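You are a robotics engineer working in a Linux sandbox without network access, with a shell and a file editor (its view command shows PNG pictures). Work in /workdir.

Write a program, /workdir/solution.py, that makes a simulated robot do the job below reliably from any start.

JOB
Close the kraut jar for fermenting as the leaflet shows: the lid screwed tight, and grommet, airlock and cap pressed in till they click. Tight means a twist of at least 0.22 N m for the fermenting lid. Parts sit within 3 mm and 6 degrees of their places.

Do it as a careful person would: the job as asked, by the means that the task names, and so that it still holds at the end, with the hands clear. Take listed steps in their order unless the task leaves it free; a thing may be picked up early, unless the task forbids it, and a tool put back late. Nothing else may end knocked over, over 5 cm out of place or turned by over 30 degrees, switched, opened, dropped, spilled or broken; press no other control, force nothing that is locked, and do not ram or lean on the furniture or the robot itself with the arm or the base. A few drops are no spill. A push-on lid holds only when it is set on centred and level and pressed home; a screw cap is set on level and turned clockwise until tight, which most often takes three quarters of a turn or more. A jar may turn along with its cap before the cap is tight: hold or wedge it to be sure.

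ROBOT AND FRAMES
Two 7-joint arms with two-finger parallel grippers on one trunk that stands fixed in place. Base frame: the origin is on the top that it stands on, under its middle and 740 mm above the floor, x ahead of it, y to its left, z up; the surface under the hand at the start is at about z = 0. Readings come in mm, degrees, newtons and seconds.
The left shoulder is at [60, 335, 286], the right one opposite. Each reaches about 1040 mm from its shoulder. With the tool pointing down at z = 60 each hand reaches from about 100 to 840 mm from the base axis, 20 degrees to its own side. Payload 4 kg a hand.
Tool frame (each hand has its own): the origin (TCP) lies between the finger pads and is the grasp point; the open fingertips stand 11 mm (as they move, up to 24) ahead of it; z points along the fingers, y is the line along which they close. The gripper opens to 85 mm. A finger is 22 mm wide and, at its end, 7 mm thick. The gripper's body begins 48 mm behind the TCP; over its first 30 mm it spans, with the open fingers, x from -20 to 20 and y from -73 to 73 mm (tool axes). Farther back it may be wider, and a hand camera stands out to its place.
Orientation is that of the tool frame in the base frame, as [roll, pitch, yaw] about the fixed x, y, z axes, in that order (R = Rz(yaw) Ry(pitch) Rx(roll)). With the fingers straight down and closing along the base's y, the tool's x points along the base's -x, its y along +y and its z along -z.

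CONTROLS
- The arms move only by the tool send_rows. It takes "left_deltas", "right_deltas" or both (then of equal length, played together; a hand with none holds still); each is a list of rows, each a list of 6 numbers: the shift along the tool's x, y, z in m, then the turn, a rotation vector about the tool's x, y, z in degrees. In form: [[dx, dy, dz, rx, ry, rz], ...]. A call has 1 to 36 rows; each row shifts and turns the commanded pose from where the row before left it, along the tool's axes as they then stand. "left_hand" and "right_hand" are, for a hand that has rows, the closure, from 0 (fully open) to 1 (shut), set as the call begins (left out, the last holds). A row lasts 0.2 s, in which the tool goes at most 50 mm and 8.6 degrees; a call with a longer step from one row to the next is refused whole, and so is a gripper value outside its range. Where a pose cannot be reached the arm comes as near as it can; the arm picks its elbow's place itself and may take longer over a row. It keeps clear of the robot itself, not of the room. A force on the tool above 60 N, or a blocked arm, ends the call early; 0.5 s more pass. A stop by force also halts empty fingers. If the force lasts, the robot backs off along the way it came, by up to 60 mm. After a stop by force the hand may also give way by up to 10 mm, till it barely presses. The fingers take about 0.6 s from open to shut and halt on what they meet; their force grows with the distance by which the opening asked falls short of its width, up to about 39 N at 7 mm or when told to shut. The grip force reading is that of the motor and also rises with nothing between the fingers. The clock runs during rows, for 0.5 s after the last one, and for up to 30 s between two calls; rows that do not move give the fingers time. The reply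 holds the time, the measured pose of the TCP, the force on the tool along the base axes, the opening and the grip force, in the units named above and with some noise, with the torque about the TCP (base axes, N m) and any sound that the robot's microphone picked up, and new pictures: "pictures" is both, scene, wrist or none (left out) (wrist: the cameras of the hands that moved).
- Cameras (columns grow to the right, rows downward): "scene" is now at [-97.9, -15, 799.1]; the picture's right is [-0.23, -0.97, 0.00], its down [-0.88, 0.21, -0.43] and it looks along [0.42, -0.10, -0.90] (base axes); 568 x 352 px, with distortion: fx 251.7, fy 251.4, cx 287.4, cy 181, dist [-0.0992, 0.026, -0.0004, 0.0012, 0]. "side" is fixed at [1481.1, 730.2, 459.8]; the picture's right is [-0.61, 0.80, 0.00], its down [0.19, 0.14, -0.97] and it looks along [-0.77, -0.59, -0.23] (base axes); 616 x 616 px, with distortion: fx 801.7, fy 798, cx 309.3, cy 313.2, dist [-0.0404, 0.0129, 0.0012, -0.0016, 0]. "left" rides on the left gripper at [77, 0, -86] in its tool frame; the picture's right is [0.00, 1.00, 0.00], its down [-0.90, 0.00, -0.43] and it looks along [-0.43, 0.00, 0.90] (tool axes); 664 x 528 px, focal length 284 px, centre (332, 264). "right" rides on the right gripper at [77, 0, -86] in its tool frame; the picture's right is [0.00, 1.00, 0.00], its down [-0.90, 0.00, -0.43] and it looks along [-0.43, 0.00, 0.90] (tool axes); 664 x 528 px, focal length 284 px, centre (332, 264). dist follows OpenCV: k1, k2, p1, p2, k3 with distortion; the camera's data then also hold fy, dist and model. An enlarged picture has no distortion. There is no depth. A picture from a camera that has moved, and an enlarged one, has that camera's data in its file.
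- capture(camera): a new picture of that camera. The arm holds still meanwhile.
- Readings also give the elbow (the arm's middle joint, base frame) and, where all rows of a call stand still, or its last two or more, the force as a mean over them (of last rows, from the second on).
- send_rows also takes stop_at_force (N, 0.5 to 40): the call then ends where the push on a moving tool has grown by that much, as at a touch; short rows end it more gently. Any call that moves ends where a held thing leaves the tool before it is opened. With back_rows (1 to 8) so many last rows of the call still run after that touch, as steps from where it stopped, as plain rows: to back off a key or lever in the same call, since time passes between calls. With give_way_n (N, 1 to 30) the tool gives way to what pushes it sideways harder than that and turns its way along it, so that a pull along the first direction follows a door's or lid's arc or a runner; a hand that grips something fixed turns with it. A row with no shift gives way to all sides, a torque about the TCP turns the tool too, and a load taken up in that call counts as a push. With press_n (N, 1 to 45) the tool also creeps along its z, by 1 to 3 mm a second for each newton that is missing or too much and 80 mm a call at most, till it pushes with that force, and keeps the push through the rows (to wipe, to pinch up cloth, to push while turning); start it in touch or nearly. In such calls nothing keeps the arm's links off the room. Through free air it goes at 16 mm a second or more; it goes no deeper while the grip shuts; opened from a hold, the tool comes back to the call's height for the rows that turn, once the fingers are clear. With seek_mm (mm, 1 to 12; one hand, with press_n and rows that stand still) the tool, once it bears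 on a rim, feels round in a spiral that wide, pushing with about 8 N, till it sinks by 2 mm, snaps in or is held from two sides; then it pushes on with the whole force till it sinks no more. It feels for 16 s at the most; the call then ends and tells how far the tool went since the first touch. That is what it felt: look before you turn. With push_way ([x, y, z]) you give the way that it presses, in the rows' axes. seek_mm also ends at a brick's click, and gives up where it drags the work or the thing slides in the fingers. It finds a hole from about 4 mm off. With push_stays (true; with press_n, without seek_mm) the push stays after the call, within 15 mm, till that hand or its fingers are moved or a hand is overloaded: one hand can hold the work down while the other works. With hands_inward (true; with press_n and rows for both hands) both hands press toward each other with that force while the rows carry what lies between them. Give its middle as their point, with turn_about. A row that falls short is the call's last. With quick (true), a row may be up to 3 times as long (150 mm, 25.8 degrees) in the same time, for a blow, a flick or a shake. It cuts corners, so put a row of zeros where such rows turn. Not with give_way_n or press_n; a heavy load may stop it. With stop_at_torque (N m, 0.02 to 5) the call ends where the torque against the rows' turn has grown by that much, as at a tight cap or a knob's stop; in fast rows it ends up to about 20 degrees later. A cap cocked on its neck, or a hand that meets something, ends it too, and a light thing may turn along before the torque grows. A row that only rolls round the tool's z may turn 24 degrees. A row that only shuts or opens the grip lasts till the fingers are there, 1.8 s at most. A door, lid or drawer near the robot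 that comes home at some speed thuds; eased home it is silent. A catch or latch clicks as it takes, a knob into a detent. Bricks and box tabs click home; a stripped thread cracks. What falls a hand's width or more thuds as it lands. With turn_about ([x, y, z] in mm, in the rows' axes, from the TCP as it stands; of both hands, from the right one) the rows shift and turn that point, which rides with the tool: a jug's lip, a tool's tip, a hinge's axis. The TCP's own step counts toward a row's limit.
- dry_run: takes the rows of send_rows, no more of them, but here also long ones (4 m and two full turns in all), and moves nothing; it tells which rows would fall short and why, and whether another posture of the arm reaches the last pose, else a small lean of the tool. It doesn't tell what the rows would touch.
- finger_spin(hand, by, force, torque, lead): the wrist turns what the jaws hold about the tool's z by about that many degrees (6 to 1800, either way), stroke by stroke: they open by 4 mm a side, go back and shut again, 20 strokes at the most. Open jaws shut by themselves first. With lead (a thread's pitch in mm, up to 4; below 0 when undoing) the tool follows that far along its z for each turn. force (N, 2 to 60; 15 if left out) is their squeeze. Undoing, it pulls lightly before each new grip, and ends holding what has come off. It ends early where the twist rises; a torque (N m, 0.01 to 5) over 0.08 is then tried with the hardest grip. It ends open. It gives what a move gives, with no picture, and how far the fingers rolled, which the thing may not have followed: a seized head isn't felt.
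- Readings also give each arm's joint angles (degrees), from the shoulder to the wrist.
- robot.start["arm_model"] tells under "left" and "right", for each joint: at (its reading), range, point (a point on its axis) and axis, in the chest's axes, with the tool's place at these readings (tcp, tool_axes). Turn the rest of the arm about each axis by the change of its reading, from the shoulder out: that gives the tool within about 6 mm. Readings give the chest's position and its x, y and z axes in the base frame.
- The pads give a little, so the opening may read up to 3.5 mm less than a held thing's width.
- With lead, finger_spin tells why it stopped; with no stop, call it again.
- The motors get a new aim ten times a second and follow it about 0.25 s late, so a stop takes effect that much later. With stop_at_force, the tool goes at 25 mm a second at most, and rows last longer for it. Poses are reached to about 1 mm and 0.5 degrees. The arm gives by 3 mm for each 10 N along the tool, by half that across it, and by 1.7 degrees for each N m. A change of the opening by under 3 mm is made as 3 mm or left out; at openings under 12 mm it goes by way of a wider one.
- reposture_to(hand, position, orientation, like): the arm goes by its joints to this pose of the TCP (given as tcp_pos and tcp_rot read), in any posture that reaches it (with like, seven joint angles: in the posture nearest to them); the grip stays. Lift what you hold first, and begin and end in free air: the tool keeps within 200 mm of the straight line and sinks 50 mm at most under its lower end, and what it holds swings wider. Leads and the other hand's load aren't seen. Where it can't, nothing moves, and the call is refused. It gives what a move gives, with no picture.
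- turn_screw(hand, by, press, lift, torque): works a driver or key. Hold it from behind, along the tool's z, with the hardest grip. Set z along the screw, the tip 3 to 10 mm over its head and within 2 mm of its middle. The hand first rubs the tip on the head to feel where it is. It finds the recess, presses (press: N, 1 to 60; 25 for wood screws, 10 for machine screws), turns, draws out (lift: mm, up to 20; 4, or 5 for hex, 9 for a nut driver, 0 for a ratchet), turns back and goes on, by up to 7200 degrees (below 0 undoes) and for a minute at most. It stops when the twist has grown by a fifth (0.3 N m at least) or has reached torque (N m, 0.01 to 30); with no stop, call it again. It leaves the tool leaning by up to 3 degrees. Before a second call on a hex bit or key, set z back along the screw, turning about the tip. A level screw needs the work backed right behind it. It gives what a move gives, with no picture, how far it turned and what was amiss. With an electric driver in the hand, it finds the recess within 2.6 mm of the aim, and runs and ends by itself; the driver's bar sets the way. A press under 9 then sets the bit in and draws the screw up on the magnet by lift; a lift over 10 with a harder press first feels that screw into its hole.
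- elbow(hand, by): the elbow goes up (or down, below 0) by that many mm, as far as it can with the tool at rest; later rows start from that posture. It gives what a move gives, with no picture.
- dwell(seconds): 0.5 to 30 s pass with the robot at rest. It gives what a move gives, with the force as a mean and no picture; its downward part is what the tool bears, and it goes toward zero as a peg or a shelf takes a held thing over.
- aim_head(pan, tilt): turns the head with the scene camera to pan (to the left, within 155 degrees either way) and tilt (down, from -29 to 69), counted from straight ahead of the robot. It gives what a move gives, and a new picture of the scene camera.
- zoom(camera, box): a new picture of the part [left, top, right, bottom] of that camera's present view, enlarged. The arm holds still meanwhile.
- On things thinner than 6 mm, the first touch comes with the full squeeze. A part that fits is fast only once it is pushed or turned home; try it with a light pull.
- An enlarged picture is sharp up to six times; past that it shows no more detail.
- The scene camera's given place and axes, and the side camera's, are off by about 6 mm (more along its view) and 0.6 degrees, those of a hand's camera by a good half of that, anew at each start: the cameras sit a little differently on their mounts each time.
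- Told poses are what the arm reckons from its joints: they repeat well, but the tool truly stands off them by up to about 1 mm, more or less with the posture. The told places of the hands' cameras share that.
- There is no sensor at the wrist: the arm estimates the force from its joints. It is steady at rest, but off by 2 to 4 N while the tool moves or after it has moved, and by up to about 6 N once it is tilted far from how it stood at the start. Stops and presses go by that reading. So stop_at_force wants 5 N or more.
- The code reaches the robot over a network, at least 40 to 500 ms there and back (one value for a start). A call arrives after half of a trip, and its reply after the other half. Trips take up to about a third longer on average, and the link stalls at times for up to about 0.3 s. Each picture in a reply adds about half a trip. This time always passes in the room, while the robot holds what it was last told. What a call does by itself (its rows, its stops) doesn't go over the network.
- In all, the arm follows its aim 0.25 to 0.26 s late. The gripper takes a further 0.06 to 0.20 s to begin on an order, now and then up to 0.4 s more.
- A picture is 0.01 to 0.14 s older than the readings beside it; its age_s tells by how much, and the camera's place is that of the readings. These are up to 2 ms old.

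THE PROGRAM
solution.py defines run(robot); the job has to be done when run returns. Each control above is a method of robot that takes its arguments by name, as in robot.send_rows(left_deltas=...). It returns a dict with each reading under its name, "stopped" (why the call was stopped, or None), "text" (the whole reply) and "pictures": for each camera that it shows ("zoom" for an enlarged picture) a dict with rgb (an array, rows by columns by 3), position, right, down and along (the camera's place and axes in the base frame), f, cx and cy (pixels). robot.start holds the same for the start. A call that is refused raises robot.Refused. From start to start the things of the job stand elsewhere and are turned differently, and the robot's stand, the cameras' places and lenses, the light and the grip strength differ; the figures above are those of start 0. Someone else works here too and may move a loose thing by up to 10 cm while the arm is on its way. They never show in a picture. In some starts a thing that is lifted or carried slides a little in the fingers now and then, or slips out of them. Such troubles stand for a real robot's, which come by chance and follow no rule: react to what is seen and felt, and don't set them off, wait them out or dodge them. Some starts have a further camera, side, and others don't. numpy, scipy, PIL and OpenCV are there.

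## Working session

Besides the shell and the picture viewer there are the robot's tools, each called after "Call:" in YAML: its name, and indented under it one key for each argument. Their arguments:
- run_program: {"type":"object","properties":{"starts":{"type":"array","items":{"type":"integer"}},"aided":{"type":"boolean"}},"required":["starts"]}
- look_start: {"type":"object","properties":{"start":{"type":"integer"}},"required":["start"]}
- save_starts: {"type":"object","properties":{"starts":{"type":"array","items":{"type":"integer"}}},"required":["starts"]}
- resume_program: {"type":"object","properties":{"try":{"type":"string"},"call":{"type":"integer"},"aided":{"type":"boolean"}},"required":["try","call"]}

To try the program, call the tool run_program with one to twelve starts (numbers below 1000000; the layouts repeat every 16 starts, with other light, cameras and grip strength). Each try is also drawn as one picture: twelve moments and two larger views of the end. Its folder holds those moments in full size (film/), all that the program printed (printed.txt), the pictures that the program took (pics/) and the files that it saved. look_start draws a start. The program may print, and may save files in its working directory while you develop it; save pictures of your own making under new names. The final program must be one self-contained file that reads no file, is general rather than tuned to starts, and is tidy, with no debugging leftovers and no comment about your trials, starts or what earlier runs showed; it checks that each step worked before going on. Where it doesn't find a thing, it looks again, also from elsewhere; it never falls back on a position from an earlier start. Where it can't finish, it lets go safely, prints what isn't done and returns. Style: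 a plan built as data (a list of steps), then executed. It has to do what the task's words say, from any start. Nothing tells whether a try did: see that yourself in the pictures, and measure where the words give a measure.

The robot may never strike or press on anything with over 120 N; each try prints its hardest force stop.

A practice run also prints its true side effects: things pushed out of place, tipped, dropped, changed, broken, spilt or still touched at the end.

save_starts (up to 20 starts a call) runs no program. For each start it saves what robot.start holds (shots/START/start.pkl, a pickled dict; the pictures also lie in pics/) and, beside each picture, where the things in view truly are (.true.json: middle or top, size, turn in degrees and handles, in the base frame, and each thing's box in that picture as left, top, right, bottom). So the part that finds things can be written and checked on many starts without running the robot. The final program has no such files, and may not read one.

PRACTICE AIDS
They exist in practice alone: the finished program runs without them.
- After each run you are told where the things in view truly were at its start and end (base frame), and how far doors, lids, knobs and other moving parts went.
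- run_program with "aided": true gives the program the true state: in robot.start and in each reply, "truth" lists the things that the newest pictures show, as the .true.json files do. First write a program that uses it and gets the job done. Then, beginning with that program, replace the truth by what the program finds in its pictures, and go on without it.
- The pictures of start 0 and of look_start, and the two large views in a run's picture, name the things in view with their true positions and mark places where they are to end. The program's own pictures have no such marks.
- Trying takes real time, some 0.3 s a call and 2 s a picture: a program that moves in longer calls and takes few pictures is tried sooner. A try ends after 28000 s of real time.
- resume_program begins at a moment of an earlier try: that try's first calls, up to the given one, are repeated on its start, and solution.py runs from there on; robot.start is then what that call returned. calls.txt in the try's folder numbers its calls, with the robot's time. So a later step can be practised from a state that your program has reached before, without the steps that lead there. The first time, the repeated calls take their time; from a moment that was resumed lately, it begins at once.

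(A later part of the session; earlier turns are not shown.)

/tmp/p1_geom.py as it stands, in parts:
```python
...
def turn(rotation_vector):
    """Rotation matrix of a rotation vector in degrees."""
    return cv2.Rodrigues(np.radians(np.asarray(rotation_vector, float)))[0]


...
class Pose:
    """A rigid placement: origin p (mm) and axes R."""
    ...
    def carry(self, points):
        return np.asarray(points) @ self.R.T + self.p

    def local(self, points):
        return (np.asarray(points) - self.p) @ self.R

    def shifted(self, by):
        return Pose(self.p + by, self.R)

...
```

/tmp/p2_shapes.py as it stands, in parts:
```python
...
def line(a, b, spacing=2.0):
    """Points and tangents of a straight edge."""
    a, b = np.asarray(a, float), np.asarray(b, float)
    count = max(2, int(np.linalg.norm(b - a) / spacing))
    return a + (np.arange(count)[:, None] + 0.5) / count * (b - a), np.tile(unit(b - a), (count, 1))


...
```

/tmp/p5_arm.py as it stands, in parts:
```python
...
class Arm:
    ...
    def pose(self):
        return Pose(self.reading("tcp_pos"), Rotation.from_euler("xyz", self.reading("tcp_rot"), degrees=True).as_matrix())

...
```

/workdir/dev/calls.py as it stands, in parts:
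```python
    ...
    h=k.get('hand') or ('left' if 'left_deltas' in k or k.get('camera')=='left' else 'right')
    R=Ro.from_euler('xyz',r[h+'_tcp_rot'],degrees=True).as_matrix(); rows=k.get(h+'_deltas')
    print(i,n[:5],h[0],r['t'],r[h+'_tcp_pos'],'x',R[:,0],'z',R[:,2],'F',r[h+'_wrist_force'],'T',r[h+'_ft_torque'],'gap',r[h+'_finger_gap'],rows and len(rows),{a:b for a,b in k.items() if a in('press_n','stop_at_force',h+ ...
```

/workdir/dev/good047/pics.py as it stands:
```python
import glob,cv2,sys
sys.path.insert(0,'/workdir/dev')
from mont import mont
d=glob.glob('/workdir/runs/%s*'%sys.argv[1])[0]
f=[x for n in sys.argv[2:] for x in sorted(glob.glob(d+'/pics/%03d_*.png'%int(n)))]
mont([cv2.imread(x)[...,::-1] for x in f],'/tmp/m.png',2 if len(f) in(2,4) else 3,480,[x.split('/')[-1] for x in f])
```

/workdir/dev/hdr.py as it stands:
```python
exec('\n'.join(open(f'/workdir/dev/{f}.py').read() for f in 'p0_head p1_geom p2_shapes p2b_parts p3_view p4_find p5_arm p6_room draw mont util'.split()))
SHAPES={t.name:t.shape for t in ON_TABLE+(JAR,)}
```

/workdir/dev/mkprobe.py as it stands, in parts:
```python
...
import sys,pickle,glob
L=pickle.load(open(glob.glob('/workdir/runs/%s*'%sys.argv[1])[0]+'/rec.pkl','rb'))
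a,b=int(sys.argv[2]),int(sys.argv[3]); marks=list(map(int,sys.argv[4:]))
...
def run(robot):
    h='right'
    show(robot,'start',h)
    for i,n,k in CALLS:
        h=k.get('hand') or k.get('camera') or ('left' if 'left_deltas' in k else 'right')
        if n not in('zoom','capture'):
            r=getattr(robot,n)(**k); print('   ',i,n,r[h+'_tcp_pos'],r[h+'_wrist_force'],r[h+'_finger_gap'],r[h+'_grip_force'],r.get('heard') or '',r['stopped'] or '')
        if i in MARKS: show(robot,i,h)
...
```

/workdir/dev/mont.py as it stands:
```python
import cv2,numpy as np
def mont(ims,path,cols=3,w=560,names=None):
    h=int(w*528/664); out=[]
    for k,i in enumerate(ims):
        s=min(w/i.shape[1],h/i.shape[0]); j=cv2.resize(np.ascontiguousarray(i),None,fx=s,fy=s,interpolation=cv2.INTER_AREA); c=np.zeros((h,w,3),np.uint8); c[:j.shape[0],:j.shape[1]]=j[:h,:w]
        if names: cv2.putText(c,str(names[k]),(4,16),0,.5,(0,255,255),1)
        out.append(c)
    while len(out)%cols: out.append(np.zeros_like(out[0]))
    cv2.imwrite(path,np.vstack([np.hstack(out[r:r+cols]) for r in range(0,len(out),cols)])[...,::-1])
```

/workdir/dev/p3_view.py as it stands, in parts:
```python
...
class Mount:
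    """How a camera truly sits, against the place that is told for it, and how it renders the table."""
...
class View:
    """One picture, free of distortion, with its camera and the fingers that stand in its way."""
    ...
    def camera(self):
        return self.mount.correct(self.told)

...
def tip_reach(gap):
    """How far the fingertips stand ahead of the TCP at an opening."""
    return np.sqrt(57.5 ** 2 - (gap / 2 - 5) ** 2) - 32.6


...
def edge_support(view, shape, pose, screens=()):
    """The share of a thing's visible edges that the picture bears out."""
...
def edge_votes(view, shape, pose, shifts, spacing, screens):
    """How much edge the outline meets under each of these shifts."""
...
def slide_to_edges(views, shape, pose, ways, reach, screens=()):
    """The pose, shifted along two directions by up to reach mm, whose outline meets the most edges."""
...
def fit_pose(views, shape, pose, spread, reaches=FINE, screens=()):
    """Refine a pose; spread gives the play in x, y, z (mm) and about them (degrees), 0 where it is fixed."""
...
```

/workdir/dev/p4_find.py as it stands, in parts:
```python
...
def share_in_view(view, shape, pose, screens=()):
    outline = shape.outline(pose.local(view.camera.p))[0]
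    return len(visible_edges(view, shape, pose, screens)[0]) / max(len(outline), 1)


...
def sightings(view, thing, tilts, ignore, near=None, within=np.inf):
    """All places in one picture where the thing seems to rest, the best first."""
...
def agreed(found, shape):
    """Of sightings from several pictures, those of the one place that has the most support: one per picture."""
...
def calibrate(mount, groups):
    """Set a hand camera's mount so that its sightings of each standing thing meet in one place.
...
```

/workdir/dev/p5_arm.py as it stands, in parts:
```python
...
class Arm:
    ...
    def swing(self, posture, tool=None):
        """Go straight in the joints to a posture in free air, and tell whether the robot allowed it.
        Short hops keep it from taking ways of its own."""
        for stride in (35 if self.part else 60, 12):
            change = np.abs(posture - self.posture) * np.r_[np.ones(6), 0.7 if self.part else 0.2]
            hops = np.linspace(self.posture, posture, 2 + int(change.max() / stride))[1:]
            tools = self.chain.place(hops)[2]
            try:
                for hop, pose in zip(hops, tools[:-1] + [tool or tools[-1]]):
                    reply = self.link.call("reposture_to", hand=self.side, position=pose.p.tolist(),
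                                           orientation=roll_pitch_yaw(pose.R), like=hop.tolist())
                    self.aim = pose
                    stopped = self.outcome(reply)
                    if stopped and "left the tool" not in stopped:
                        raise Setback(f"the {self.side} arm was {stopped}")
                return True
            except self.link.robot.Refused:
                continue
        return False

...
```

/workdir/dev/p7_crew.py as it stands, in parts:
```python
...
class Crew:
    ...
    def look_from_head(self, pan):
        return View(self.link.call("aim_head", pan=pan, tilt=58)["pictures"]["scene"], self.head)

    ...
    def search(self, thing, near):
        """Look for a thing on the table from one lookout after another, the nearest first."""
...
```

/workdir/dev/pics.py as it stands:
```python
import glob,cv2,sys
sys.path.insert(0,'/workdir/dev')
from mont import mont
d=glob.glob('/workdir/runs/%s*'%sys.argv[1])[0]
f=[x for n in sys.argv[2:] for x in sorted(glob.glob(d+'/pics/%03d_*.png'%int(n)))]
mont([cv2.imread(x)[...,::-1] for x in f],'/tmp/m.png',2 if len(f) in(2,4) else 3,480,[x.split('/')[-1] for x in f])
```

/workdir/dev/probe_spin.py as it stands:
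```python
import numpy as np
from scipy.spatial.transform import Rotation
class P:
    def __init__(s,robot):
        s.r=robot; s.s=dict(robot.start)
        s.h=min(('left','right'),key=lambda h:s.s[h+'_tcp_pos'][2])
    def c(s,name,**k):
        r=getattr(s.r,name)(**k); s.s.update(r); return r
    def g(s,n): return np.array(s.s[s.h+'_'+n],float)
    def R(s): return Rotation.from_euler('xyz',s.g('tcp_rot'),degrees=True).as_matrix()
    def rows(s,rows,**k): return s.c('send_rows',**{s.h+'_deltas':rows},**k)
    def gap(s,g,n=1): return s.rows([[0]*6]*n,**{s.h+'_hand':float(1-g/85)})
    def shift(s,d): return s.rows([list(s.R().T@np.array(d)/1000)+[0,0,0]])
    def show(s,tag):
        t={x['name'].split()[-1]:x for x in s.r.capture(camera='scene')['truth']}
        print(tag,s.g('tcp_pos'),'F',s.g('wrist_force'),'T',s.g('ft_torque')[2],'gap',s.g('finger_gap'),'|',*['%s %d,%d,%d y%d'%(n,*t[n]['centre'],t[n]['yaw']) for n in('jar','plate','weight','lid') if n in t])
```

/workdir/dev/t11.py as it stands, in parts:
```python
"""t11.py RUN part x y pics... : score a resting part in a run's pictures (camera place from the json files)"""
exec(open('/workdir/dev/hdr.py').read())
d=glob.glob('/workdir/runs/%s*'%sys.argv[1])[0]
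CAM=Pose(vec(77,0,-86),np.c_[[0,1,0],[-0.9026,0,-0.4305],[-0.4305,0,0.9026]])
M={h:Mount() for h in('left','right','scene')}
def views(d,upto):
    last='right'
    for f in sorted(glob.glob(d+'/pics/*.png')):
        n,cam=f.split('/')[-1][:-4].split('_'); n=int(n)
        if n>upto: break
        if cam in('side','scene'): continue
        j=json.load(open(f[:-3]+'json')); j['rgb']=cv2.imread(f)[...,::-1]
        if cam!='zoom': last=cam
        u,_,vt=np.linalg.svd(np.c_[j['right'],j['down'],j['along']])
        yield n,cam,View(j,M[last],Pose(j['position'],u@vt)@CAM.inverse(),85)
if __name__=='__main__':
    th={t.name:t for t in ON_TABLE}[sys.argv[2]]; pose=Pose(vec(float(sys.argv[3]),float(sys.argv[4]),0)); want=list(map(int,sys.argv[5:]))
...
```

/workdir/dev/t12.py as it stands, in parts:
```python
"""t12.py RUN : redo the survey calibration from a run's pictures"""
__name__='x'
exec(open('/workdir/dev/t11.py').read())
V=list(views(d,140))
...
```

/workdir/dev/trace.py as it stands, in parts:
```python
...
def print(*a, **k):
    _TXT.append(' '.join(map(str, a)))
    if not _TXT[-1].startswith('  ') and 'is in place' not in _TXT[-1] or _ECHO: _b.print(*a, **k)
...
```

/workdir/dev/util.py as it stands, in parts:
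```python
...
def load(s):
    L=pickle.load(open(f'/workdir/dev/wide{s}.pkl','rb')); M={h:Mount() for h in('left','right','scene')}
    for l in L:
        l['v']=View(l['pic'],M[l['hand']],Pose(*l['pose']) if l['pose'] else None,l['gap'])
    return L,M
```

View /tmp/m.png

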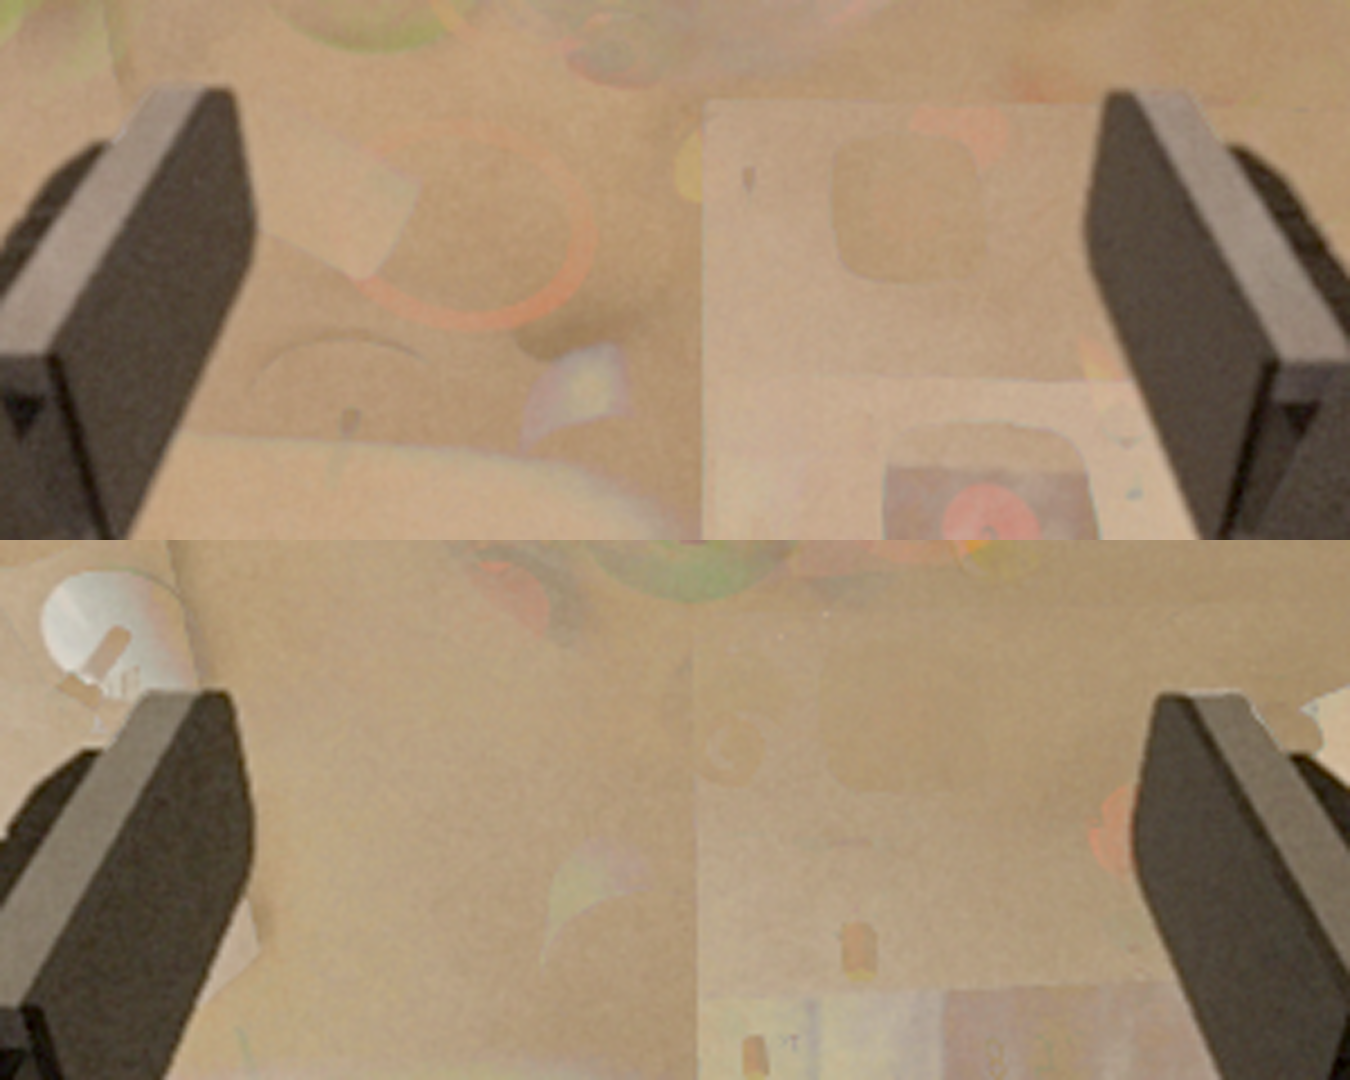

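```bash
cd /workdir && cat > dev/t13.py <<'EOF'
"""t13.py RUNS : collect calibration marks, pad fits and inspect sightings into /tmp/cal_*.pkl"""
exec(open('/workdir/dev/hdr.py').read())
import re,os
TH={t.name:t for t in ON_TABLE}
class Pads(Shape):
    def __init__(s,gap):
        y,tip=gap/2,tip_reach(gap); s.edges=[]
        for k in(1,-1):
            c=[vec(11,k*(y+6),tip),vec(11,k*y,tip),vec(-11,k*y,tip),vec(-11,k*y,tip-34)]
            s.edges+=[line(a,b,1.0) for a,b in zip(c,c[1:])]
        s.height=0
def read(d):
    L=pickle.load(open(d+'/rec.pkl','rb'))
    F=[f for f in sorted(glob.glob(d+'/pics/*.png')) if '/000_' not in f]; out={}; st={}
    for i,(n,k,r) in enumerate(L):
        if isinstance(r,str): continue
        st.update(r)
        for c,p in r['pictures'].items():
            if i==0: continue
            f=F.pop(0); h=k.get('camera')
            if h in('left','right'):
                out[i]=(n,h,f,p,Pose(st[h+'_tcp_pos'],Rotation.from_euler('xyz',st[h+'_tcp_rot'],degrees=True).as_matrix()),st[h+'_finger_gap'])
    return L,out
def one(d):
    L,P=read(d); M={h:Mount() for h in('left','right')}
    def view(i):
        n,h,f,p,tool,gap=P[i]; return View(dict(p,rgb=cv2.imread(f)[...,::-1]),M[h],tool,gap)
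    T=open(d+'/trace.txt').read(); last=int(re.search(r'#(\d+) t\d+ stock',T)[1]); first=min(i for i,l in enumerate(L) if l[0]=='aim_head')
    wide=[view(i) for i in P if first<i<=last and P[i][0]=='capture']
    groups={}
    for thing in ON_TABLE:
        if thing.tilts[0]: continue
        g=agreed([s for v in wide for s in sightings(v,thing,(0,),np.zeros(v.rgb.shape[:2],bool))],thing.shape)
        if len(g)>=3: groups[thing]=g
    R={}
    for h,mount in M.items():
        marks=[]
        for index,(t,g) in enumerate(groups.items()):
            for s in g:
                if s.view.mount is mount and share_in_view(s.view,t.shape,s.pose)>0.9:
                    m=fit_pose([s.view],t.shape,s.pose,(3,3,5,0,0,0),(1.5,1,.6,.4)).carry(t.shape.middle); seen=s.view.camera.local(m)
                    marks.append((index,t.name,s.view.told.p,s.view.told.R,s.pose.carry(t.shape.middle),seen,s.score))
        pads=[]
        for v in wide:
            if v.mount is mount:
                tool=v.tool; v.tool=None; sh=Pads(v.gap); cam=v.told
                best=max((slide_to_edges([v],sh,tool.shifted(cam.R[:,2]*z),cam.R.T[:2],10) for z in range(-15,16,3)),key=lambda p:edge_votes(v,sh,p,np.zeros((1,3)),.7,())[0])
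                f=fit_pose([v],sh,best,(3,3,3,.5,.5,.5),(1.5,1,.6,.4,.4))
                pts=np.array([[0,42.5,5],[0,-42.5,5]])
                pads.append((cam.local(tool.carry(pts)),cam.local(f.carry(pts)),edge_support(v,sh,f))); v.tool=tool
        calibrate(mount,[(t.shape,g) for t,g in groups.items()])
        R[h]=dict(marks=marks,pads=pads,old=mount.error.copy(),close=[])
    for m in re.finditer(r'#(\d+) t\d+ inspect (\w+) ([\d.]+) \[([^\]]*)\]',T):
        i,t,p=int(m[1]),TH[m[2]],np.array(m[4].split(),float); z=[j for j in P if j<=i][-2:]
        if float(m[3])<.65 or i-z[0]>5: continue
        pair=[]
        for j in z:
            v=view(j); pose=Pose(p)
            top={'plate':40,'weight':26,'seal':11.5,'lid':30,'grommet':20,'cup':70,'bell':32,'cap':13}[t.name]
            scr=[(JAR.shape,Pose(p*[1,1,0]))]*0
            f=fit_pose([v],t.shape,pose,(2,2,.3,0,0,0),(2,1.5,1,.6,.4,.4),scr)
            pair.append((v.told.p,v.told.R,v.camera.local(f.carry(UP*top)),f.carry(UP*top),edge_support(v,t.shape,f)))
        R[P[z[0]][1]]['close'].append((t.name,pair))
    pickle.dump(R,open('/tmp/cal_%s.pkl'%d.split('/')[-1],'wb'))
    print(d[-12:],*[(h,R[h]['old'].round(1).tolist(),np.median([p[1]-p[0] for p in R[h]['pads']],0).round(1).tolist(),np.std([p[1] for p in R[h]['pads']],0).max().round(2),round(min(p[2] for p in R[h]['pads']),2)) for h in R],flush=True)
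if __name__=='__main__':
    from multiprocessing import Pool
    cv2.setNumThreads(1)
    ds=[d for a in sys.argv[1:] for d in sorted(glob.glob('/workdir/runs/%s*'%a))]
    with Pool(2) as p: p.map(one,ds,1)
EOF
OMP_NUM_THREADS=1 timeout 560 python dev/t13.py 058
```

```text
058_start142 ('left', [1.1, 2.5, 4.3, 0.0, -0.2, -0.1], [[-0.9, -3.5, -5.3], [-0.9, -3.7, -5.0]], np.float64(0.09), 0.83) ('right', [4.1, -1.1, 1.5, -0.3, 0.1, -0.0], [[-4.7, 0.4, -0.9], [-4.7, 0.2, -1.0]], np.float64(0.05), 0.84)
058_start136 ('left', [1.1, -0.7, 4.7, 0.1, -0.1, -0.1], [[-0.8, 0.8, -4.6], [-0.8, 0.4, -4.5]], np.float64(0.11), 0.83) ('right', [1.7, -2.2, 5.0, -0.1, 0.3, 0.1], [[-1.9, 1.2, -5.1], [-1.9, 1.4, -5.2]], np.float64(0.09), 0.84)
058_start143 ('left', [-2.7, -0.6, -2.4, 0.0, -0.0, 0.1], [[2.0, 0.4, 2.2], [2.0, 0.1, 2.1]], np.float64(0.06), 0.86) ('right', [-0.4, 1.7, -7.2, -0.2, -0.2, -0.1], [[0.3, -2.0, 7.5], [0.3, -2.5, 7.7]], np.float64(0.07), 0.87)
058_start144 ('left', [0.8, -1.9, 0.0, 0.2, 0.3, 0.1], [[-1.2, 1.8, 0.1], [-1.2, 2.2, -0.1]], np.float64(0.09), 0.84) ('right', [0.5, 0.4, 2.9, -0.1, 0.2, 0.1], [[-1.2, -0.8, -3.0], [-1.2, -0.8, -3.2]], np.float64(0.08), 0.85)
058_start146 ('left', [-3.8, -1.1, 3.9, -0.1, -0.2, -0.0], [[3.8, 1.2, -5.4], [3.8, 0.7, -5.4]], np.float64(0.08), 0.85) ('right', [-1.7, -1.2, -9.4, -0.0, -0.1, -0.0], [[2.1, 0.5, 10.2], [2.1, 0.4, 10.2]], np.float64(0.05), 0.87)
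058_start145 ('left', [2.9, 3.6, 3.1, 0.1, 0.3, 0.1], [[-3.3, -3.9, -3.0], [-3.3, -3.4, -3.3]], np.float64(0.08), 0.84) ('right', [0.9, -2.6, -1.0, -0.1, 0.1, 0.0], [[-0.9, 2.2, 1.2], [-0.9, 2.3, 1.1]], np.float64(0.05), 0.83)
058_start147 ('left', [2.6, -2.5, 7.6, 0.0, 0.3, 0.1], [[-3.1, 1.9, -6.5], [-3.1, 2.1, -7.0]], np.float64(0.11), 0.82) ('right', [-2.2, 1.9, 2.8, -0.0, -0.2, -0.0], [[2.6, -3.7, -2.6], [2.6, -3.5, -2.4]], np.float64(0.12), 0.84)
058_start148 ('left', [0.6, 1.3, -1.9, 0.4, 0.1, 0.1], [[-0.6, -1.8, 1.2], [-0.6, -1.4, 1.2]], np.float64(0.11), 0.84) ('right', [-0.7, 0.4, -7.5, 0.1, 0.1, 0.1], [[0.7, -0.4, 6.8], [0.7, -0.4, 6.8]], np.float64(0.06), 0.82)
058_start149 ('left', [-0.6, -0.5, -2.0, -0.1, 0.3, 0.3], [[0.3, -0.8, 0.0], [0.3, -0.5, -0.4]], np.float64(0.08), 0.85) ('right', [-1.8, -1.7, -0.5, 0.2, 0.1, 0.3], [[1.7, 1.3, -1.2], [1.7, 1.5, -1.2]], np.float64(0.11), 0.84)
058_start150 ('left', [1.1, -2.6, 7.6, 0.1, 0.2, -0.0], [[-1.4, 2.0, -8.1], [-1.4, 2.0, -8.3]], np.float64(0.09), 0.84) ('right', [-2.4, -2.1, -2.0, -0.0, 0.1, 0.0], [[2.6, 1.7, 1.1], [2.6, 1.9, 1.0]], np.float64(0.09), 0.81)
058_start151 ('left', [-2.6, -0.6, -1.7, 0.5, -0.2, -0.0], [[3.1, 1.6, -0.6], [3.1, 1.4, -0.4]], np.float64(0.11), 0.79) ('right', [-3.2, -4.5, -1.5, 0.2, -0.1, 0.0], [[3.3, 4.4, 0.5], [3.3, 4.4, 0.6]], np.float64(0.1), 0.85)
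058_start152 ('left', [-2.5, -1.8, 3.5, 0.4, -0.1, -0.0], [[2.5, 2.3, -4.0], [2.5, 2.0, -3.9]], np.float64(0.1), 0.84) ('right', [0.7, -2.9, 3.3, -0.1, -0.1, -0.1], [[-1.1, 2.8, -3.9], [-1.1, 2.5, -3.8]], np.float64(0.07), 0.85)
```

```bash
cd /workdir && OMP_NUM_THREADS=1 timeout 570 python dev/t13.py 047 048 | cut -c1-30 | wc -l
cat > dev/t14.py <<'EOF'
exec(open('/workdir/dev/hdr.py').read())
D=[(f[9:-4],h,r) for f in sorted(glob.glob('/tmp/cal_*.pkl')) for h,r in pickle.load(open(f,'rb')).items()]
def E(e): return Pose(e[:3],turn(e[3:]))
def solve(r,sp,bias,rot=.3):
    marks=r['marks']; starts={m[0]:m[4] for m in marks}; n=max(starts)+1
    P=np.array([m[2] for m in marks]); R=np.array([m[3] for m in marks]); idx=np.array([m[0] for m in marks]); S=np.array([starts[i] for i in idx]); rays=np.array([m[5][:2]/m[5][2] for m in marks])
    told=np.median([p[0] for p in r['pads']],0); seen=np.median([p[1] for p in r['pads']],0)
    def misses(x):
        e=E(x[:6]); w=S+np.c_[x[6:].reshape(-1,2)[idx],0*idx]
        at=e.local(np.einsum('nji,nj->ni',R,w-P)); off=(at[:,:2]-rays*at[:,2:]).ravel()/.3
        return np.r_[.5*np.arcsinh(off),x[:6]/(2.5,2.5,5,rot,rot,rot),x[6:]/100,((e.local(told)+bias-seen)/sp).ravel()]
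    x=least_squares(misses,np.zeros(6+2*n)).x
    return x[:6],seen-E(x[:6]).local(told)
def close(r,e):
    out=[]
    for name,pair in r['close']:
        if min(p[4] for p in pair)<.5 or name in('cup','weight'): continue
        pts=[]
        for p,R,seen,w,sup in pair:
            c=Pose(p,R)@E(e); ray=c.R@seen; pts.append(c.p+ray*(w[2]-c.p[2])/ray[2])
        out.append(np.linalg.norm(pts[0]-pts[1]))
    return out
res=np.array([solve(r,1e3,0)[1] for _,_,r in D]); bias=res.mean(0); print('pad minus old: mean\n',bias,'\nsd\n',res.std(0))
for sp,b,rot in[(1e3,0,.3),(.5,bias,.3),(.25,bias,.3),(.12,bias,.3),(.25,0*bias,.3)]:
    es=[solve(r,sp,b,rot)[0] for _,_,r in D]; c=[close(r,e) for (_,_,r),e in zip(D,es)]; a=np.concatenate(c); m=[np.median(x) for x in c if len(x)>2]
    print(sp,'pair disagreement: median %.2f p90 %.2f n %d | per hand median: p50 %.2f p90 %.2f max %.2f'%(np.median(a),np.percentile(a,90),len(a),np.median(m),np.percentile(m,90),max(m)),'sd of mounts',np.std(es,0),'mean',np.mean(es,0))
EOF
python dev/t14.py
```

```text
22
pad minus old: mean
 [[-0.05 -0.4  -0.33]
 [-0.05 -0.4  -0.3 ]] 
sd
 [[0.33 0.39 0.65]
 [0.33 0.38 0.67]]
1000.0 pair disagreement: median 0.47 p90 0.80 n 429 | per hand median: p50 0.46 p90 0.70 max 1.02 sd of mounts [2.17 1.89 4.06 0.21 0.18 0.11] mean [-0.05 -0.51  0.42  0.03  0.05  0.03]
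0.5 pair disagreement: median 0.50 p90 0.93 n 429 | per hand median: p50 0.49 p90 0.94 max 1.38 sd of mounts [2.23 1.98 4.15 0.22 0.18 0.13] mean [-0.05 -0.51  0.42  0.03  0.05  0.03]
0.25 pair disagreement: median 0.55 p90 1.05 n 429 | per hand median: p50 0.52 p90 1.01 max 1.61 sd of mounts [2.27 2.02 4.16 0.23 0.17 0.16] mean [-0.05 -0.51  0.42  0.03  0.05  0.03]
0.12 pair disagreement: median 0.58 p90 1.08 n 429 | per hand median: p50 0.55 p90 1.02 max 1.69 sd of mounts [2.29 2.03 4.16 0.23 0.16 0.19] mean [-0.05 -0.51  0.42  0.03  0.05  0.03]
0.25 pair disagreement: median 0.80 p90 1.45 n 429 | per hand median: p50 0.75 p90 1.44 max 2.08 sd of mounts [2.27 2.02 4.16 0.23 0.17 0.16] mean [ 0.01 -0.03  0.69  0.09  0.04  0.03]
```

```bash
cd /workdir && for d in runs/058* runs/048*; do python - $d <<'EOF'
import sys,re,pickle,numpy as np
d=sys.argv[1]; T=open(d+'/trace.txt').read(); L=pickle.load(open(d+'/rec.pkl','rb'))
i=[i for i,l in enumerate(L) if l[0]=='finger_spin'][0]; h=L[i][1]['hand']
ins=[m for m in re.finditer(r'#(\d+) t\d+ inspect lid (.*)',T)]
b=[m[2] for m in ins if int(m[1])<i][-1]; a=[m[2] for m in ins if int(m[1])>i][0]
print(d[-3:],h[0],b,'| hand',L[i-1][2][h+'_tcp_pos'][:2],'| after',a.split('from')[0])
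EOF
done; python - <<'EOF'
import pickle,glob
L=pickle.load(open('/workdir/runs/058_start142/rec.pkl','rb'))
for l in L:
    if l[0]=='finger_spin': print(l[2]['text'])
EOF
```

```text
136 r 0.82 [388.2 -59.8 128. ] tilt 0.3 from jar [ 0.2 -0.2] | hand [388.0, -60.0] | after 0.86 [387.9 -59.8 121.7] tilt 0.3 
142 r 0.83 [388.5 -60.7 128. ] tilt 0.3 from jar [-0.4 -0.2] | hand [388.6, -61.1] | after 0.71 [388.7 -60.9 121.8] tilt 0.2 
143 l 0.87 [388.9 -60.8 127.7] tilt 0.2 from jar [ 0.2 -0.3] | hand [389.0, -60.8] | after 0.89 [388.9 -60.4 121.4] tilt 0.3 
144 r 0.79 [387.2 -59.6 127.8] tilt 0.3 from jar [-0.2  0.1] | hand [387.0, -59.0] | after 0.82 [387.2 -59.4 121.5] tilt 0.3 
145 l 0.87 [387.8 -59.4 127. ] tilt 0.2 from jar [-0.  0.] | hand [388.2, -59.0] | after 0.86 [387.8 -59.4 120.9] tilt 0.2 
146 r 0.78 [ 405.1 -108.1  126.8] tilt 0.2 from jar [ 0.2 -0.3] | hand [405.2, -108.2] | after 0.69 [ 404.5 -108.4  120.9] tilt 0.5 
147 r 0.86 [333.4 -36.  126. ] tilt 0.2 from jar [0.4 0.2] | hand [333.6, -35.8] | after 0.84 [333.1 -36.7 120. ] tilt 0.1 
148 r 0.86 [437.5 -59.5 127.5] tilt 0.3 from jar [0.1 0.2] | hand [437.6, -59.2] | after 0.88 [437.4 -60.  121.6] tilt 0.2 
149 l 0.87 [439.3  -9.2 128.4] tilt 0.1 from jar [ 0.2 -0. ] | hand [439.4, -9.1] | after 0.79 [438.8  -9.1 121.9] tilt 0.1 
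150 r 0.80 [437.  -10.7 128.5] tilt 0.4 from jar [ 0.1 -0. ] | hand [437.1, -10.8] | after 0.86 [436.5 -11.3 122.6] tilt 0.4 
151 r 0.78 [437.7  -9.4 128.3] tilt 0.5 from jar [-0.3  0.2] | hand [437.3, -9.2] | after 0.70 [437.9  -9.7 122.6] tilt 0.4 
152 r 0.87 [387.8 -59.1 128.5] tilt 0.2 from jar [-0.3  0.1] | hand [388.0, -59.0] | after 0.89 [387.9 -59.6 122. ] tilt 0.3 
130 r 0.78 [ 403.9 -108.6  127.7] tilt 0.3 from jar [0.2 0.1] | hand [403.9, -108.2] | after 0.70 [ 403.5 -108.5  121.9] tilt 0.5 
131 r 0.64 [334.4 -37.7 126.3] tilt 0.1 from jar [ 0.5 -0.4] | hand [334.6, -37.6] | after 0.66 [335.3 -36.8 120.7] tilt 1.2 
132 r 0.88 [437.2 -61.6 127.4] tilt 0.2 from jar [-0.2 -0.1] | hand [437.5, -61.4] | after 0.90 [437.5 -61.8 121. ] tilt 0.2 
133 l 0.86 [438.4 -11.2 128. ] tilt 0.2 from jar [-0.2  0. ] | hand [438.9, -11.0] | after 0.84 [438.5 -11.2 122. ] tilt 0.3 
134 r 0.89 [437.9 -10.5 127.1] tilt 0.1 from jar [-0.  -0.1] | hand [437.8, -10.2] | after 0.89 [437.9 -10.7 120.9] tilt 0.1 
135 r 0.72 [437.4 -10.4 127.2] tilt 0.2 from jar [-0.2  0.1] | hand [437.5, -10.5] | after 0.80 [437.1 -10.2 121.1] tilt 0.3 
136 r 0.88 [388.1 -58.9 127.9] tilt 0.2 from jar [-0.   0.8] | hand [388.5, -58.9] | after 0.89 [387.9 -59.4 123.3] tilt 0.2 
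137 l 0.90 [441.1 -10.1 128.5] tilt 0.4 from jar [0.9 0.1] | hand [440.9, -10.5] | after 0.84 [440.  -10.2 122.7] tilt 0.3 
138 r 0.67 [437.6 -10.3 128. ] tilt 0.3 from jar [0.3 0.1] | hand [437.6, -10.7] | after 0.77 [437.3 -10.4 121.8] tilt 0.4 
139 l 0.88 [436.6 -10.2 127.1] tilt 0.2 from jar [-0.   0.2] | hand [436.6, -10.1] | after 0.80 [436.5 -10.3 121. ] tilt 0.4 
140 r 0.81 [438.5  -9.5 127.3] tilt 0.4 from jar [-0.1  0.4] | hand [438.8, -9.6] | after 0.82 [438.5  -9.9 121.3] tilt 0.3 
141 r 0.87 [438.3  -9.4 127.3] tilt 0.2 from jar [-0.  0.] | hand [438.3, -9.3] | after 0.87 [438.3  -9.8 121.5] tilt 0.3 
t: 432.9
left_tcp_pos: [300.9, 285.7, 400.3]
left_tcp_rot: [-179.9, 0.2, -10.0]
left_wrist_force: [1.0, 0.3, 0.1]
left_mean force: [0.97, 0.33, 0.13]
left_ft_torque: [-0.07, 0.04, -0.14]
left_finger_gap: 85.3
left_grip_force: 0.1
left_joint angles: [10.5, -9.3, 0.2, 97.7, 0.1, 91.8, -0.3]
left_elbow: [-6.0, 348.0, 701.1]
right_tcp_pos: [388.0, -60.2, 167.2]
right_tcp_rot: [-179.9, 0.0, -89.2]
right_wrist_force: [-1.3, 3.2, -0.2]
right_mean force: [-1.31, 3.59, -0.32]
right_ft_torque: [-0.45, -0.2, 0.06]
right_finger_gap: 68.7
right_grip_force: 0.1
right_joint angles: [66.5, 27.7, 38.8, 104.0, -20.7, 55.5, -108.1]
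right_elbow: [146.0, -150.1, 656.1]
chest position: [-0.0, -0.0, 285.8]
chest axes: [[1.0, 0.0, 0.0], [0.0, 1.0, 0.0], [0.0, 0.0, 1.0]]
head pan, tilt: [0.1, 58.0]
fingers rolled: 542.0
strokes: 5
stopped: the twist at the wrist rose to the torque asked for
```

```bash
cd /workdir && cat > dev/t15.py <<'EOF'
"""t15.py RUN : pad-based vs bundle calibration from a run's pictures"""
__name__='x'
exec(open('/workdir/dev/t11.py').read())
src=open('/workdir/dev/t13.py').read(); exec(src[src.index('class Pads'):src.index('def read')])
V=list(views(d,75)); z=[n for n,c,v in V if c=='zoom'][5]; s0=min(int(f.split('/')[-1][:3]) for f in glob.glob(d+'/pics/*_scene.png') if '/000' not in f)
wide=[v for n,c,v in V if s0<n<=z and c!='zoom']; groups={}
for thing in ON_TABLE:
    if thing.tilts[0]: continue
    g=agreed([s for v in wide for s in sightings(v,thing,(0,),np.zeros(v.rgb.shape[:2],bool))],thing.shape)
    if len(g)>=3: groups[thing]=g
for h in('left','right'):
    v=[v for v in wide if v.mount is M[h]][0]; tool=v.tool; v.tool=None; sh=Pads(85.1); cam=v.told
    best=max((slide_to_edges([v],sh,tool.shifted(cam.R[:,2]*z),cam.R.T[:2],10) for z in range(-15,16,3)),key=lambda p:edge_votes(v,sh,p,np.zeros((1,3)),.7,())[0])
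    f=fit_pose([v],sh,best,(3,3,3,.5,.5,.5),(1.5,1,.6,.4,.4)); v.tool=tool
    calibrate(M[h],[(t.shape,g) for t,g in groups.items()])
    print(d[-3:],h,M[h].error,'pads minus bundle',cam.local(f.p)-v.camera.local(tool.p)-vec(-.05,-.4,-.3))
EOF
for s in 170 176 166; do OMP_NUM_THREADS=1 python dev/t15.py 061_start$s; done; OMP_NUM_THREADS=1 python dev/t15.py 060_start156
```

```text
170 left [ 0.05  1.13 -8.25 -0.19 -0.05 -0.02] pads minus bundle [-1.43 -0.47 -0.83]
170 right [-0.87 -1.86 -2.32 -0.24 -0.36 -0.16] pads minus bundle [ 0.18  0.53 -0.31]
176 left [0.58 1.14 3.19 0.3  0.06 0.05] pads minus bundle [-0.16 -0.16  0.3 ]
176 right [-0.84 -2.31 -1.33 -0.16 -0.25 -0.06] pads minus bundle [-0.49  0.77 -0.93]
166 left [ 0.17  0.9  -2.99  0.03  0.24  0.12] pads minus bundle [ 0.27 -0.52 -0.31]
166 right [-3.39 -0.51  2.95  0.32  0.15  0.14] pads minus bundle [ 0.44 -0.77  0.59]
156 left [ 1.73  1.7  -2.05 -0.05  0.09  0.  ] pads minus bundle [-0.02 -0.01 -0.29]
156 right [-1.2   0.22 -0.75  0.27  0.18  0.11] pads minus bundle [ 0.02 -0.35  0.54]
```

```bash
cd /workdir
cat dev/probe_spin.py > solution.py; cat >> solution.py <<'EOF'
def touch(p):
    a=p.g('tcp_pos'); p.gap(43,1); p.show('shut'); y=p.R()[:,1]; d=y*(y@(p.g('tcp_pos')-a)); p.shift(d); p.show('moved %s'%d.round(1))
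def run(robot):
    p=P(robot); p.show('start')
    touch(p)
    r=p.c('finger_spin',hand=p.h,by=90,force=30,torque=0.45,lead=4); print(r['fingers rolled'],r['strokes'],r['stopped'],p.g('tcp_rot'),p.g('joint angles')); p.show('spun')
    touch(p)
    r=p.c('finger_spin',hand=p.h,by=720,force=30,torque=0.45,lead=4); print(r['fingers rolled'],r['strokes'],r['stopped'],p.g('tcp_rot'),p.g('joint angles')); p.show('spun')
EOF
grep -n finger_spin runs/060_start156/calls.txt runs/061_start168/calls.txt runs/061_start171/calls.txt
```

```text
runs/060_start156/calls.txt:193:193 531.9 s finger_spin
runs/061_start168/calls.txt:215:215 510.2 s finger_spin
runs/061_start171/calls.txt:186:186 454.6 s finger_spin
```

Call:
resume_program:
  try: "061_start176"
  call: 203
  aided: true

```text
start 176: the program ran to its end; ended at 512 s after 13 calls; force stops 0; side effects: none; picture: runs/067_start176/film.png
truly, at the start (base frame, mm): stemmed press plate middle [653.0, 164.0, 20.0], turned -170.0 degrees; stoneware weight middle [666.0, -51.0, 13.0], turned -132.0 degrees; lip seal middle [470.0, -209.0, 6.0], turned 5.0 degrees; airlock bell middle [284.0, -23.0, 16.0], turned -47.0 degrees; fermenting lid middle [547.0, -61.0, 19.0], turned 113.0 degrees; rubber grommet middle [29.0, -151.0, 10.0], turned -166.0 degrees; airlock cup middle [479.0, 106.0, 19.0], turned 65.0 degrees; airlock cap middle [180.0, 49.0, 7.0], turned -87.0 degrees; square kraut jar middle [388.0, -60.0, 68.0], turned 180.0 degrees; fermenting jar leaflet middle [576.0, -380.0, 133.0], turned 177.0 degrees; airlock block middle [228.0, -110.0, 12.0], turned 180.0 degrees
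truly, at the end (base frame, mm): stemmed press plate middle [389.0, -61.0, 105.0], turned -170.0 degrees; stoneware weight middle [390.0, -60.0, 102.0], turned -106.0 degrees; airlock bell middle [284.0, -23.0, 16.0], turned -47.0 degrees; fermenting lid middle [388.0, -60.0, 141.0], turned -63.0 degrees; rubber grommet middle [29.0, -151.0, 10.0], turned -166.0 degrees; airlock cup middle [479.0, 106.0, 19.0], turned 65.0 degrees; airlock cap middle [180.0, 49.0, 7.0], turned -87.0 degrees; square kraut jar middle [388.0, -60.0, 68.0], turned -180.0 degrees; airlock block middle [228.0, -110.0, 12.0], turned 180.0 degrees; fermenting jar leaflet middle [576.0, -380.0, 133.0], turned 177.0 degrees
start [390.  -61.4 174.2] F [ 0.9 -1.2 -0.1] T 0.15 gap 60.3 | jar 388,-60,68 y-180 plate 389,-61,105 y-170 weight 390,-60,102 y-106 lid 388,-60,147 y125
shut [388.9 -60.8 173.9] F [-1.6  0.  -0.2] T 0.04 gap 45.5 | jar 388,-60,68 y-180 plate 390,-61,105 y-170 weight 390,-60,102 y-106 lid 388,-60,147 y125
moved [-0.9  0.8  0. ] [388.9 -60.8 173.9] F [-0.3 -1.5 -0.3] T 0.07 gap 45.5 | jar 388,-60,68 y-180 plate 390,-61,105 y-170 weight 390,-60,102 y-106 lid 388,-60,147 y125
90.0 2 None [-180.    0.  -45.] [ 50.6  24.3  15.9 102.9  -8.   53.8 -76.3]
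spun [389.1 -60.9 173. ] F [ 1.3  0.3 -0.1] T 0.04 gap 67.7 | jar 388,-60,68 y-180 plate 390,-61,105 y-170 weight 390,-60,102 y-106 lid 388,-60,146 y34
shut [389.1 -60.9 173. ] F [1.2 0.3 0. ] T 0.03 gap 45.5 | jar 388,-60,68 y-180 plate 390,-61,105 y-170 weight 390,-60,102 y-106 lid 388,-60,146 y34
moved [-0. -0. -0.] [389.1 -60.9 173. ] F [1.2 0.4 0.1] T 0.03 gap 45.5 | jar 388,-60,68 y-180 plate 390,-61,105 y-170 weight 390,-60,102 y-106 lid 388,-60,146 y34
452.0 5 the twist at the wrist rose to the torque asked for [-1.797e+02  1.000e-01 -8.940e+01] [  66.4   27.5   38.8  104.2  -20.5   55.3 -108.4]
spun [388.5 -60.7 167.9] F [0.5 1.  0.6] T 0.01 gap 68.1 | jar 388,-60,68 y-180 plate 389,-61,105 y-170 weight 390,-60,102 y-106 lid 388,-60,141 y-63
```

Call:
resume_program:
  try: "060_start156"
  call: 192
  aided: true

```text
start 156: the program ran to its end; ended at 548 s after 13 calls; force stops 0; side effects: none; picture: runs/068_start156/film.png
truly, at the start (base frame, mm): stemmed press plate middle [495.0, 187.0, 20.0], turned -19.0 degrees; stoneware weight middle [678.0, 12.0, 13.0], turned 11.0 degrees; lip seal middle [454.0, -146.0, 6.0], turned -91.0 degrees; airlock bell middle [246.0, 190.0, 16.0], turned -154.0 degrees; fermenting lid middle [705.0, -109.0, 19.0], turned -46.0 degrees; rubber grommet middle [548.0, 109.0, 10.0], turned 31.0 degrees; airlock cup middle [574.0, 41.0, 19.0], turned 120.0 degrees; airlock cap middle [331.0, 75.0, 7.0], turned -90.0 degrees; square kraut jar middle [438.0, -10.0, 68.0], turned 180.0 degrees; airlock block middle [278.0, -60.0, 12.0], turned 180.0 degrees
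truly, at the end (base frame, mm): stemmed press plate middle [439.0, -11.0, 105.0], turned -32.0 degrees; stoneware weight middle [439.0, -11.0, 102.0], turned 3.0 degrees; lip seal middle [438.0, -10.0, 132.0], turned -95.0 degrees; airlock bell middle [246.0, 190.0, 16.0], turned -154.0 degrees; fermenting lid middle [438.0, -10.0, 141.0], turned 144.0 degrees; rubber grommet middle [548.0, 109.0, 10.0], turned 31.0 degrees; airlock cup middle [574.0, 41.0, 19.0], turned 120.0 degrees; airlock cap middle [331.0, 75.0, 7.0], turned -90.0 degrees; square kraut jar middle [438.0, -10.0, 68.0], turned -178.0 degrees; airlock block middle [278.0, -60.0, 12.0], turned 180.0 degrees; fermenting jar leaflet middle [740.0, -297.0, 133.0], turned -179.0 degrees
start [438.5 -10.2 172.7] F [-0.5 -0.2  1.3] T -0.07 gap 60.5 | jar 438,-10,68 y-180 plate 439,-11,105 y-34 weight 439,-11,102 y1 lid 438,-10,147 y-31
shut [438.   -9.7 173. ] F [-3.  -0.8  2.1] T -0.08 gap 45.9 | jar 438,-10,68 y-180 plate 439,-11,105 y-34 weight 439,-11,102 y1 lid 438,-10,147 y-31
moved [-0.5  0.5  0. ] [438.   -9.7 173. ] F [-1.2 -0.2  1.6] T -0.07 gap 45.9 | jar 438,-10,68 y-180 plate 439,-11,105 y-34 weight 439,-11,102 y1 lid 438,-10,147 y-31
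90.0 2 None [180.   0. -45.] [ 51.2  32.8  17.5  88.7 -10.8  60.3 -75.9]
spun [438.   -9.2 171.9] F [-0.3  0.9 -0.5] T -0.08 gap 68.0 | jar 438,-10,68 y-180 plate 439,-11,105 y-34 weight 439,-11,102 y1 lid 438,-10,146 y-121
shut [438.   -9.2 171.9] F [-0.1  0.9 -0.5] T -0.07 gap 45.9 | jar 438,-10,68 y-180 plate 439,-11,105 y-34 weight 439,-11,102 y1 lid 438,-10,146 y-121
moved [-0. -0.  0.] [438.   -9.2 171.9] F [-0.2  0.8 -0.4] T -0.07 gap 45.9 | jar 438,-10,68 y-180 plate 439,-11,105 y-34 weight 439,-11,102 y1 lid 438,-10,146 y-121
442.0 5 the twist at the wrist rose to the torque asked for [179.9  -0.2 -89.2] [  58.6   34.7   29.7   89.4  -18.7   61.2 -113.4]
spun [437.9 -10.  166.5] F [-0.6  1.2 -0.2] T -0.03 gap 68.0 | jar 438,-10,68 y-178 plate 439,-11,105 y-32 weight 439,-11,102 y3 lid 438,-10,141 y144
```

```bash
cd /workdir; awk '{print $1,$2,$4}' runs/060_start156/calls.txt | sed -n 60,200p | tr '\n' ';' | sed 's/reposture_to/R/g; s/send_rows/S/g'; echo; python dev/pics.py 060_start156 $(ls runs/060_start156/pics | grep png | grep zoom | cut -c1-3 | sed -n 24,35p)
```

```text
60 206.5 S;61 206.9 zoom;62 208.5 S;63 215.8 S;64 217.1 S;65 218.9 S;66 220.7 S;67 222.7 R;68 223.2 zoom;69 229.2 R;70 229.6 zoom;71 232.1 S;72 233.8 R;73 237.1 R;74 237.6 zoom;75 238.9 S;76 243.3 S;77 245.4 S;78 247.0 S;79 249.3 R;80 251.6 R;81 252.1 zoom;82 253.9 S;83 254.4 zoom;84 256.2 S;85 257.8 S;86 258.3 zoom;87 259.9 S;88 263.7 S;89 265.1 S;90 266.6 S;91 268.2 S;92 270.2 R;93 270.6 zoom;94 276.5 R;95 276.9 zoom;96 278.4 S;97 279.6 R;98 280.1 zoom;99 286.0 R;100 286.4 zoom;101 289.8 S;102 291.4 R;103 293.6 R;104 294.1 zoom;105 295.6 S;106 299.9 S;107 301.5 S;108 303.3 S;109 305.0 S;110 308.9 R;111 311.1 R;112 311.6 capture;113 317.5 R;114 318.0 capture;115 328.4 R;116 328.8 capture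;117 332.0 R;118 332.4 zoom;119 338.3 R;120 338.8 zoom;121 344.6 R;122 345.1 zoom;123 348.5 S;124 353.7 R;125 354.1 zoom;126 355.6 S;127 360.0 S;128 361.5 S;129 363.1 S;130 364.8 R;131 367.1 R;132 367.5 zoom;133 369.0 S;134 370.5 S;135 370.9 zoom;136 372.6 S;137 374.9 S;138 376.2 S;139 377.6 S;140 379.4 S;141 380.9 R;142 381.4 zoom;143 387.3 R;144 387.8 zoom;145 393.1 R;146 394.4 S;147 396.8 S;148 399.5 S;149 401.4 S;150 404.2 S;151 406.9 S;152 409.3 S;153 411.2 S;154 412.5 S;155 413.6 S;156 415.2 S;157 417.1 R;158 417.6 zoom;159 423.5 R;160 424.0 zoom;161 425.5 S;162 426.8 R;163 427.2 zoom;164 433.2 R;165 433.6 zoom;166 435.5 S;167 438.8 R;168 439.3 zoom;169 440.7 S;170 445.2 S;171 447.2 S;172 448.8 S;173 451.1 R;174 453.2 R;175 453.6 zoom;176 455.4 S;177 455.9 zoom;178 457.6 S;179 459.1 S;180 459.5 zoom;181 461.3 S;182 463.6 S;183 465.0 S;184 466.4 S;185 467.9 S;186 469.1 R;187 469.6 zoom;188 475.5 R;189 476.0 zoom;190 481.3 R;191 482.7 S;192 485.4 S;193 531.9 finger_spin;194 533.3 S;195 534.8 S;196 536.4 S;197 539.0 R;198 539.5 zoom;199 545.3 R;200 545.8 zoom;
```

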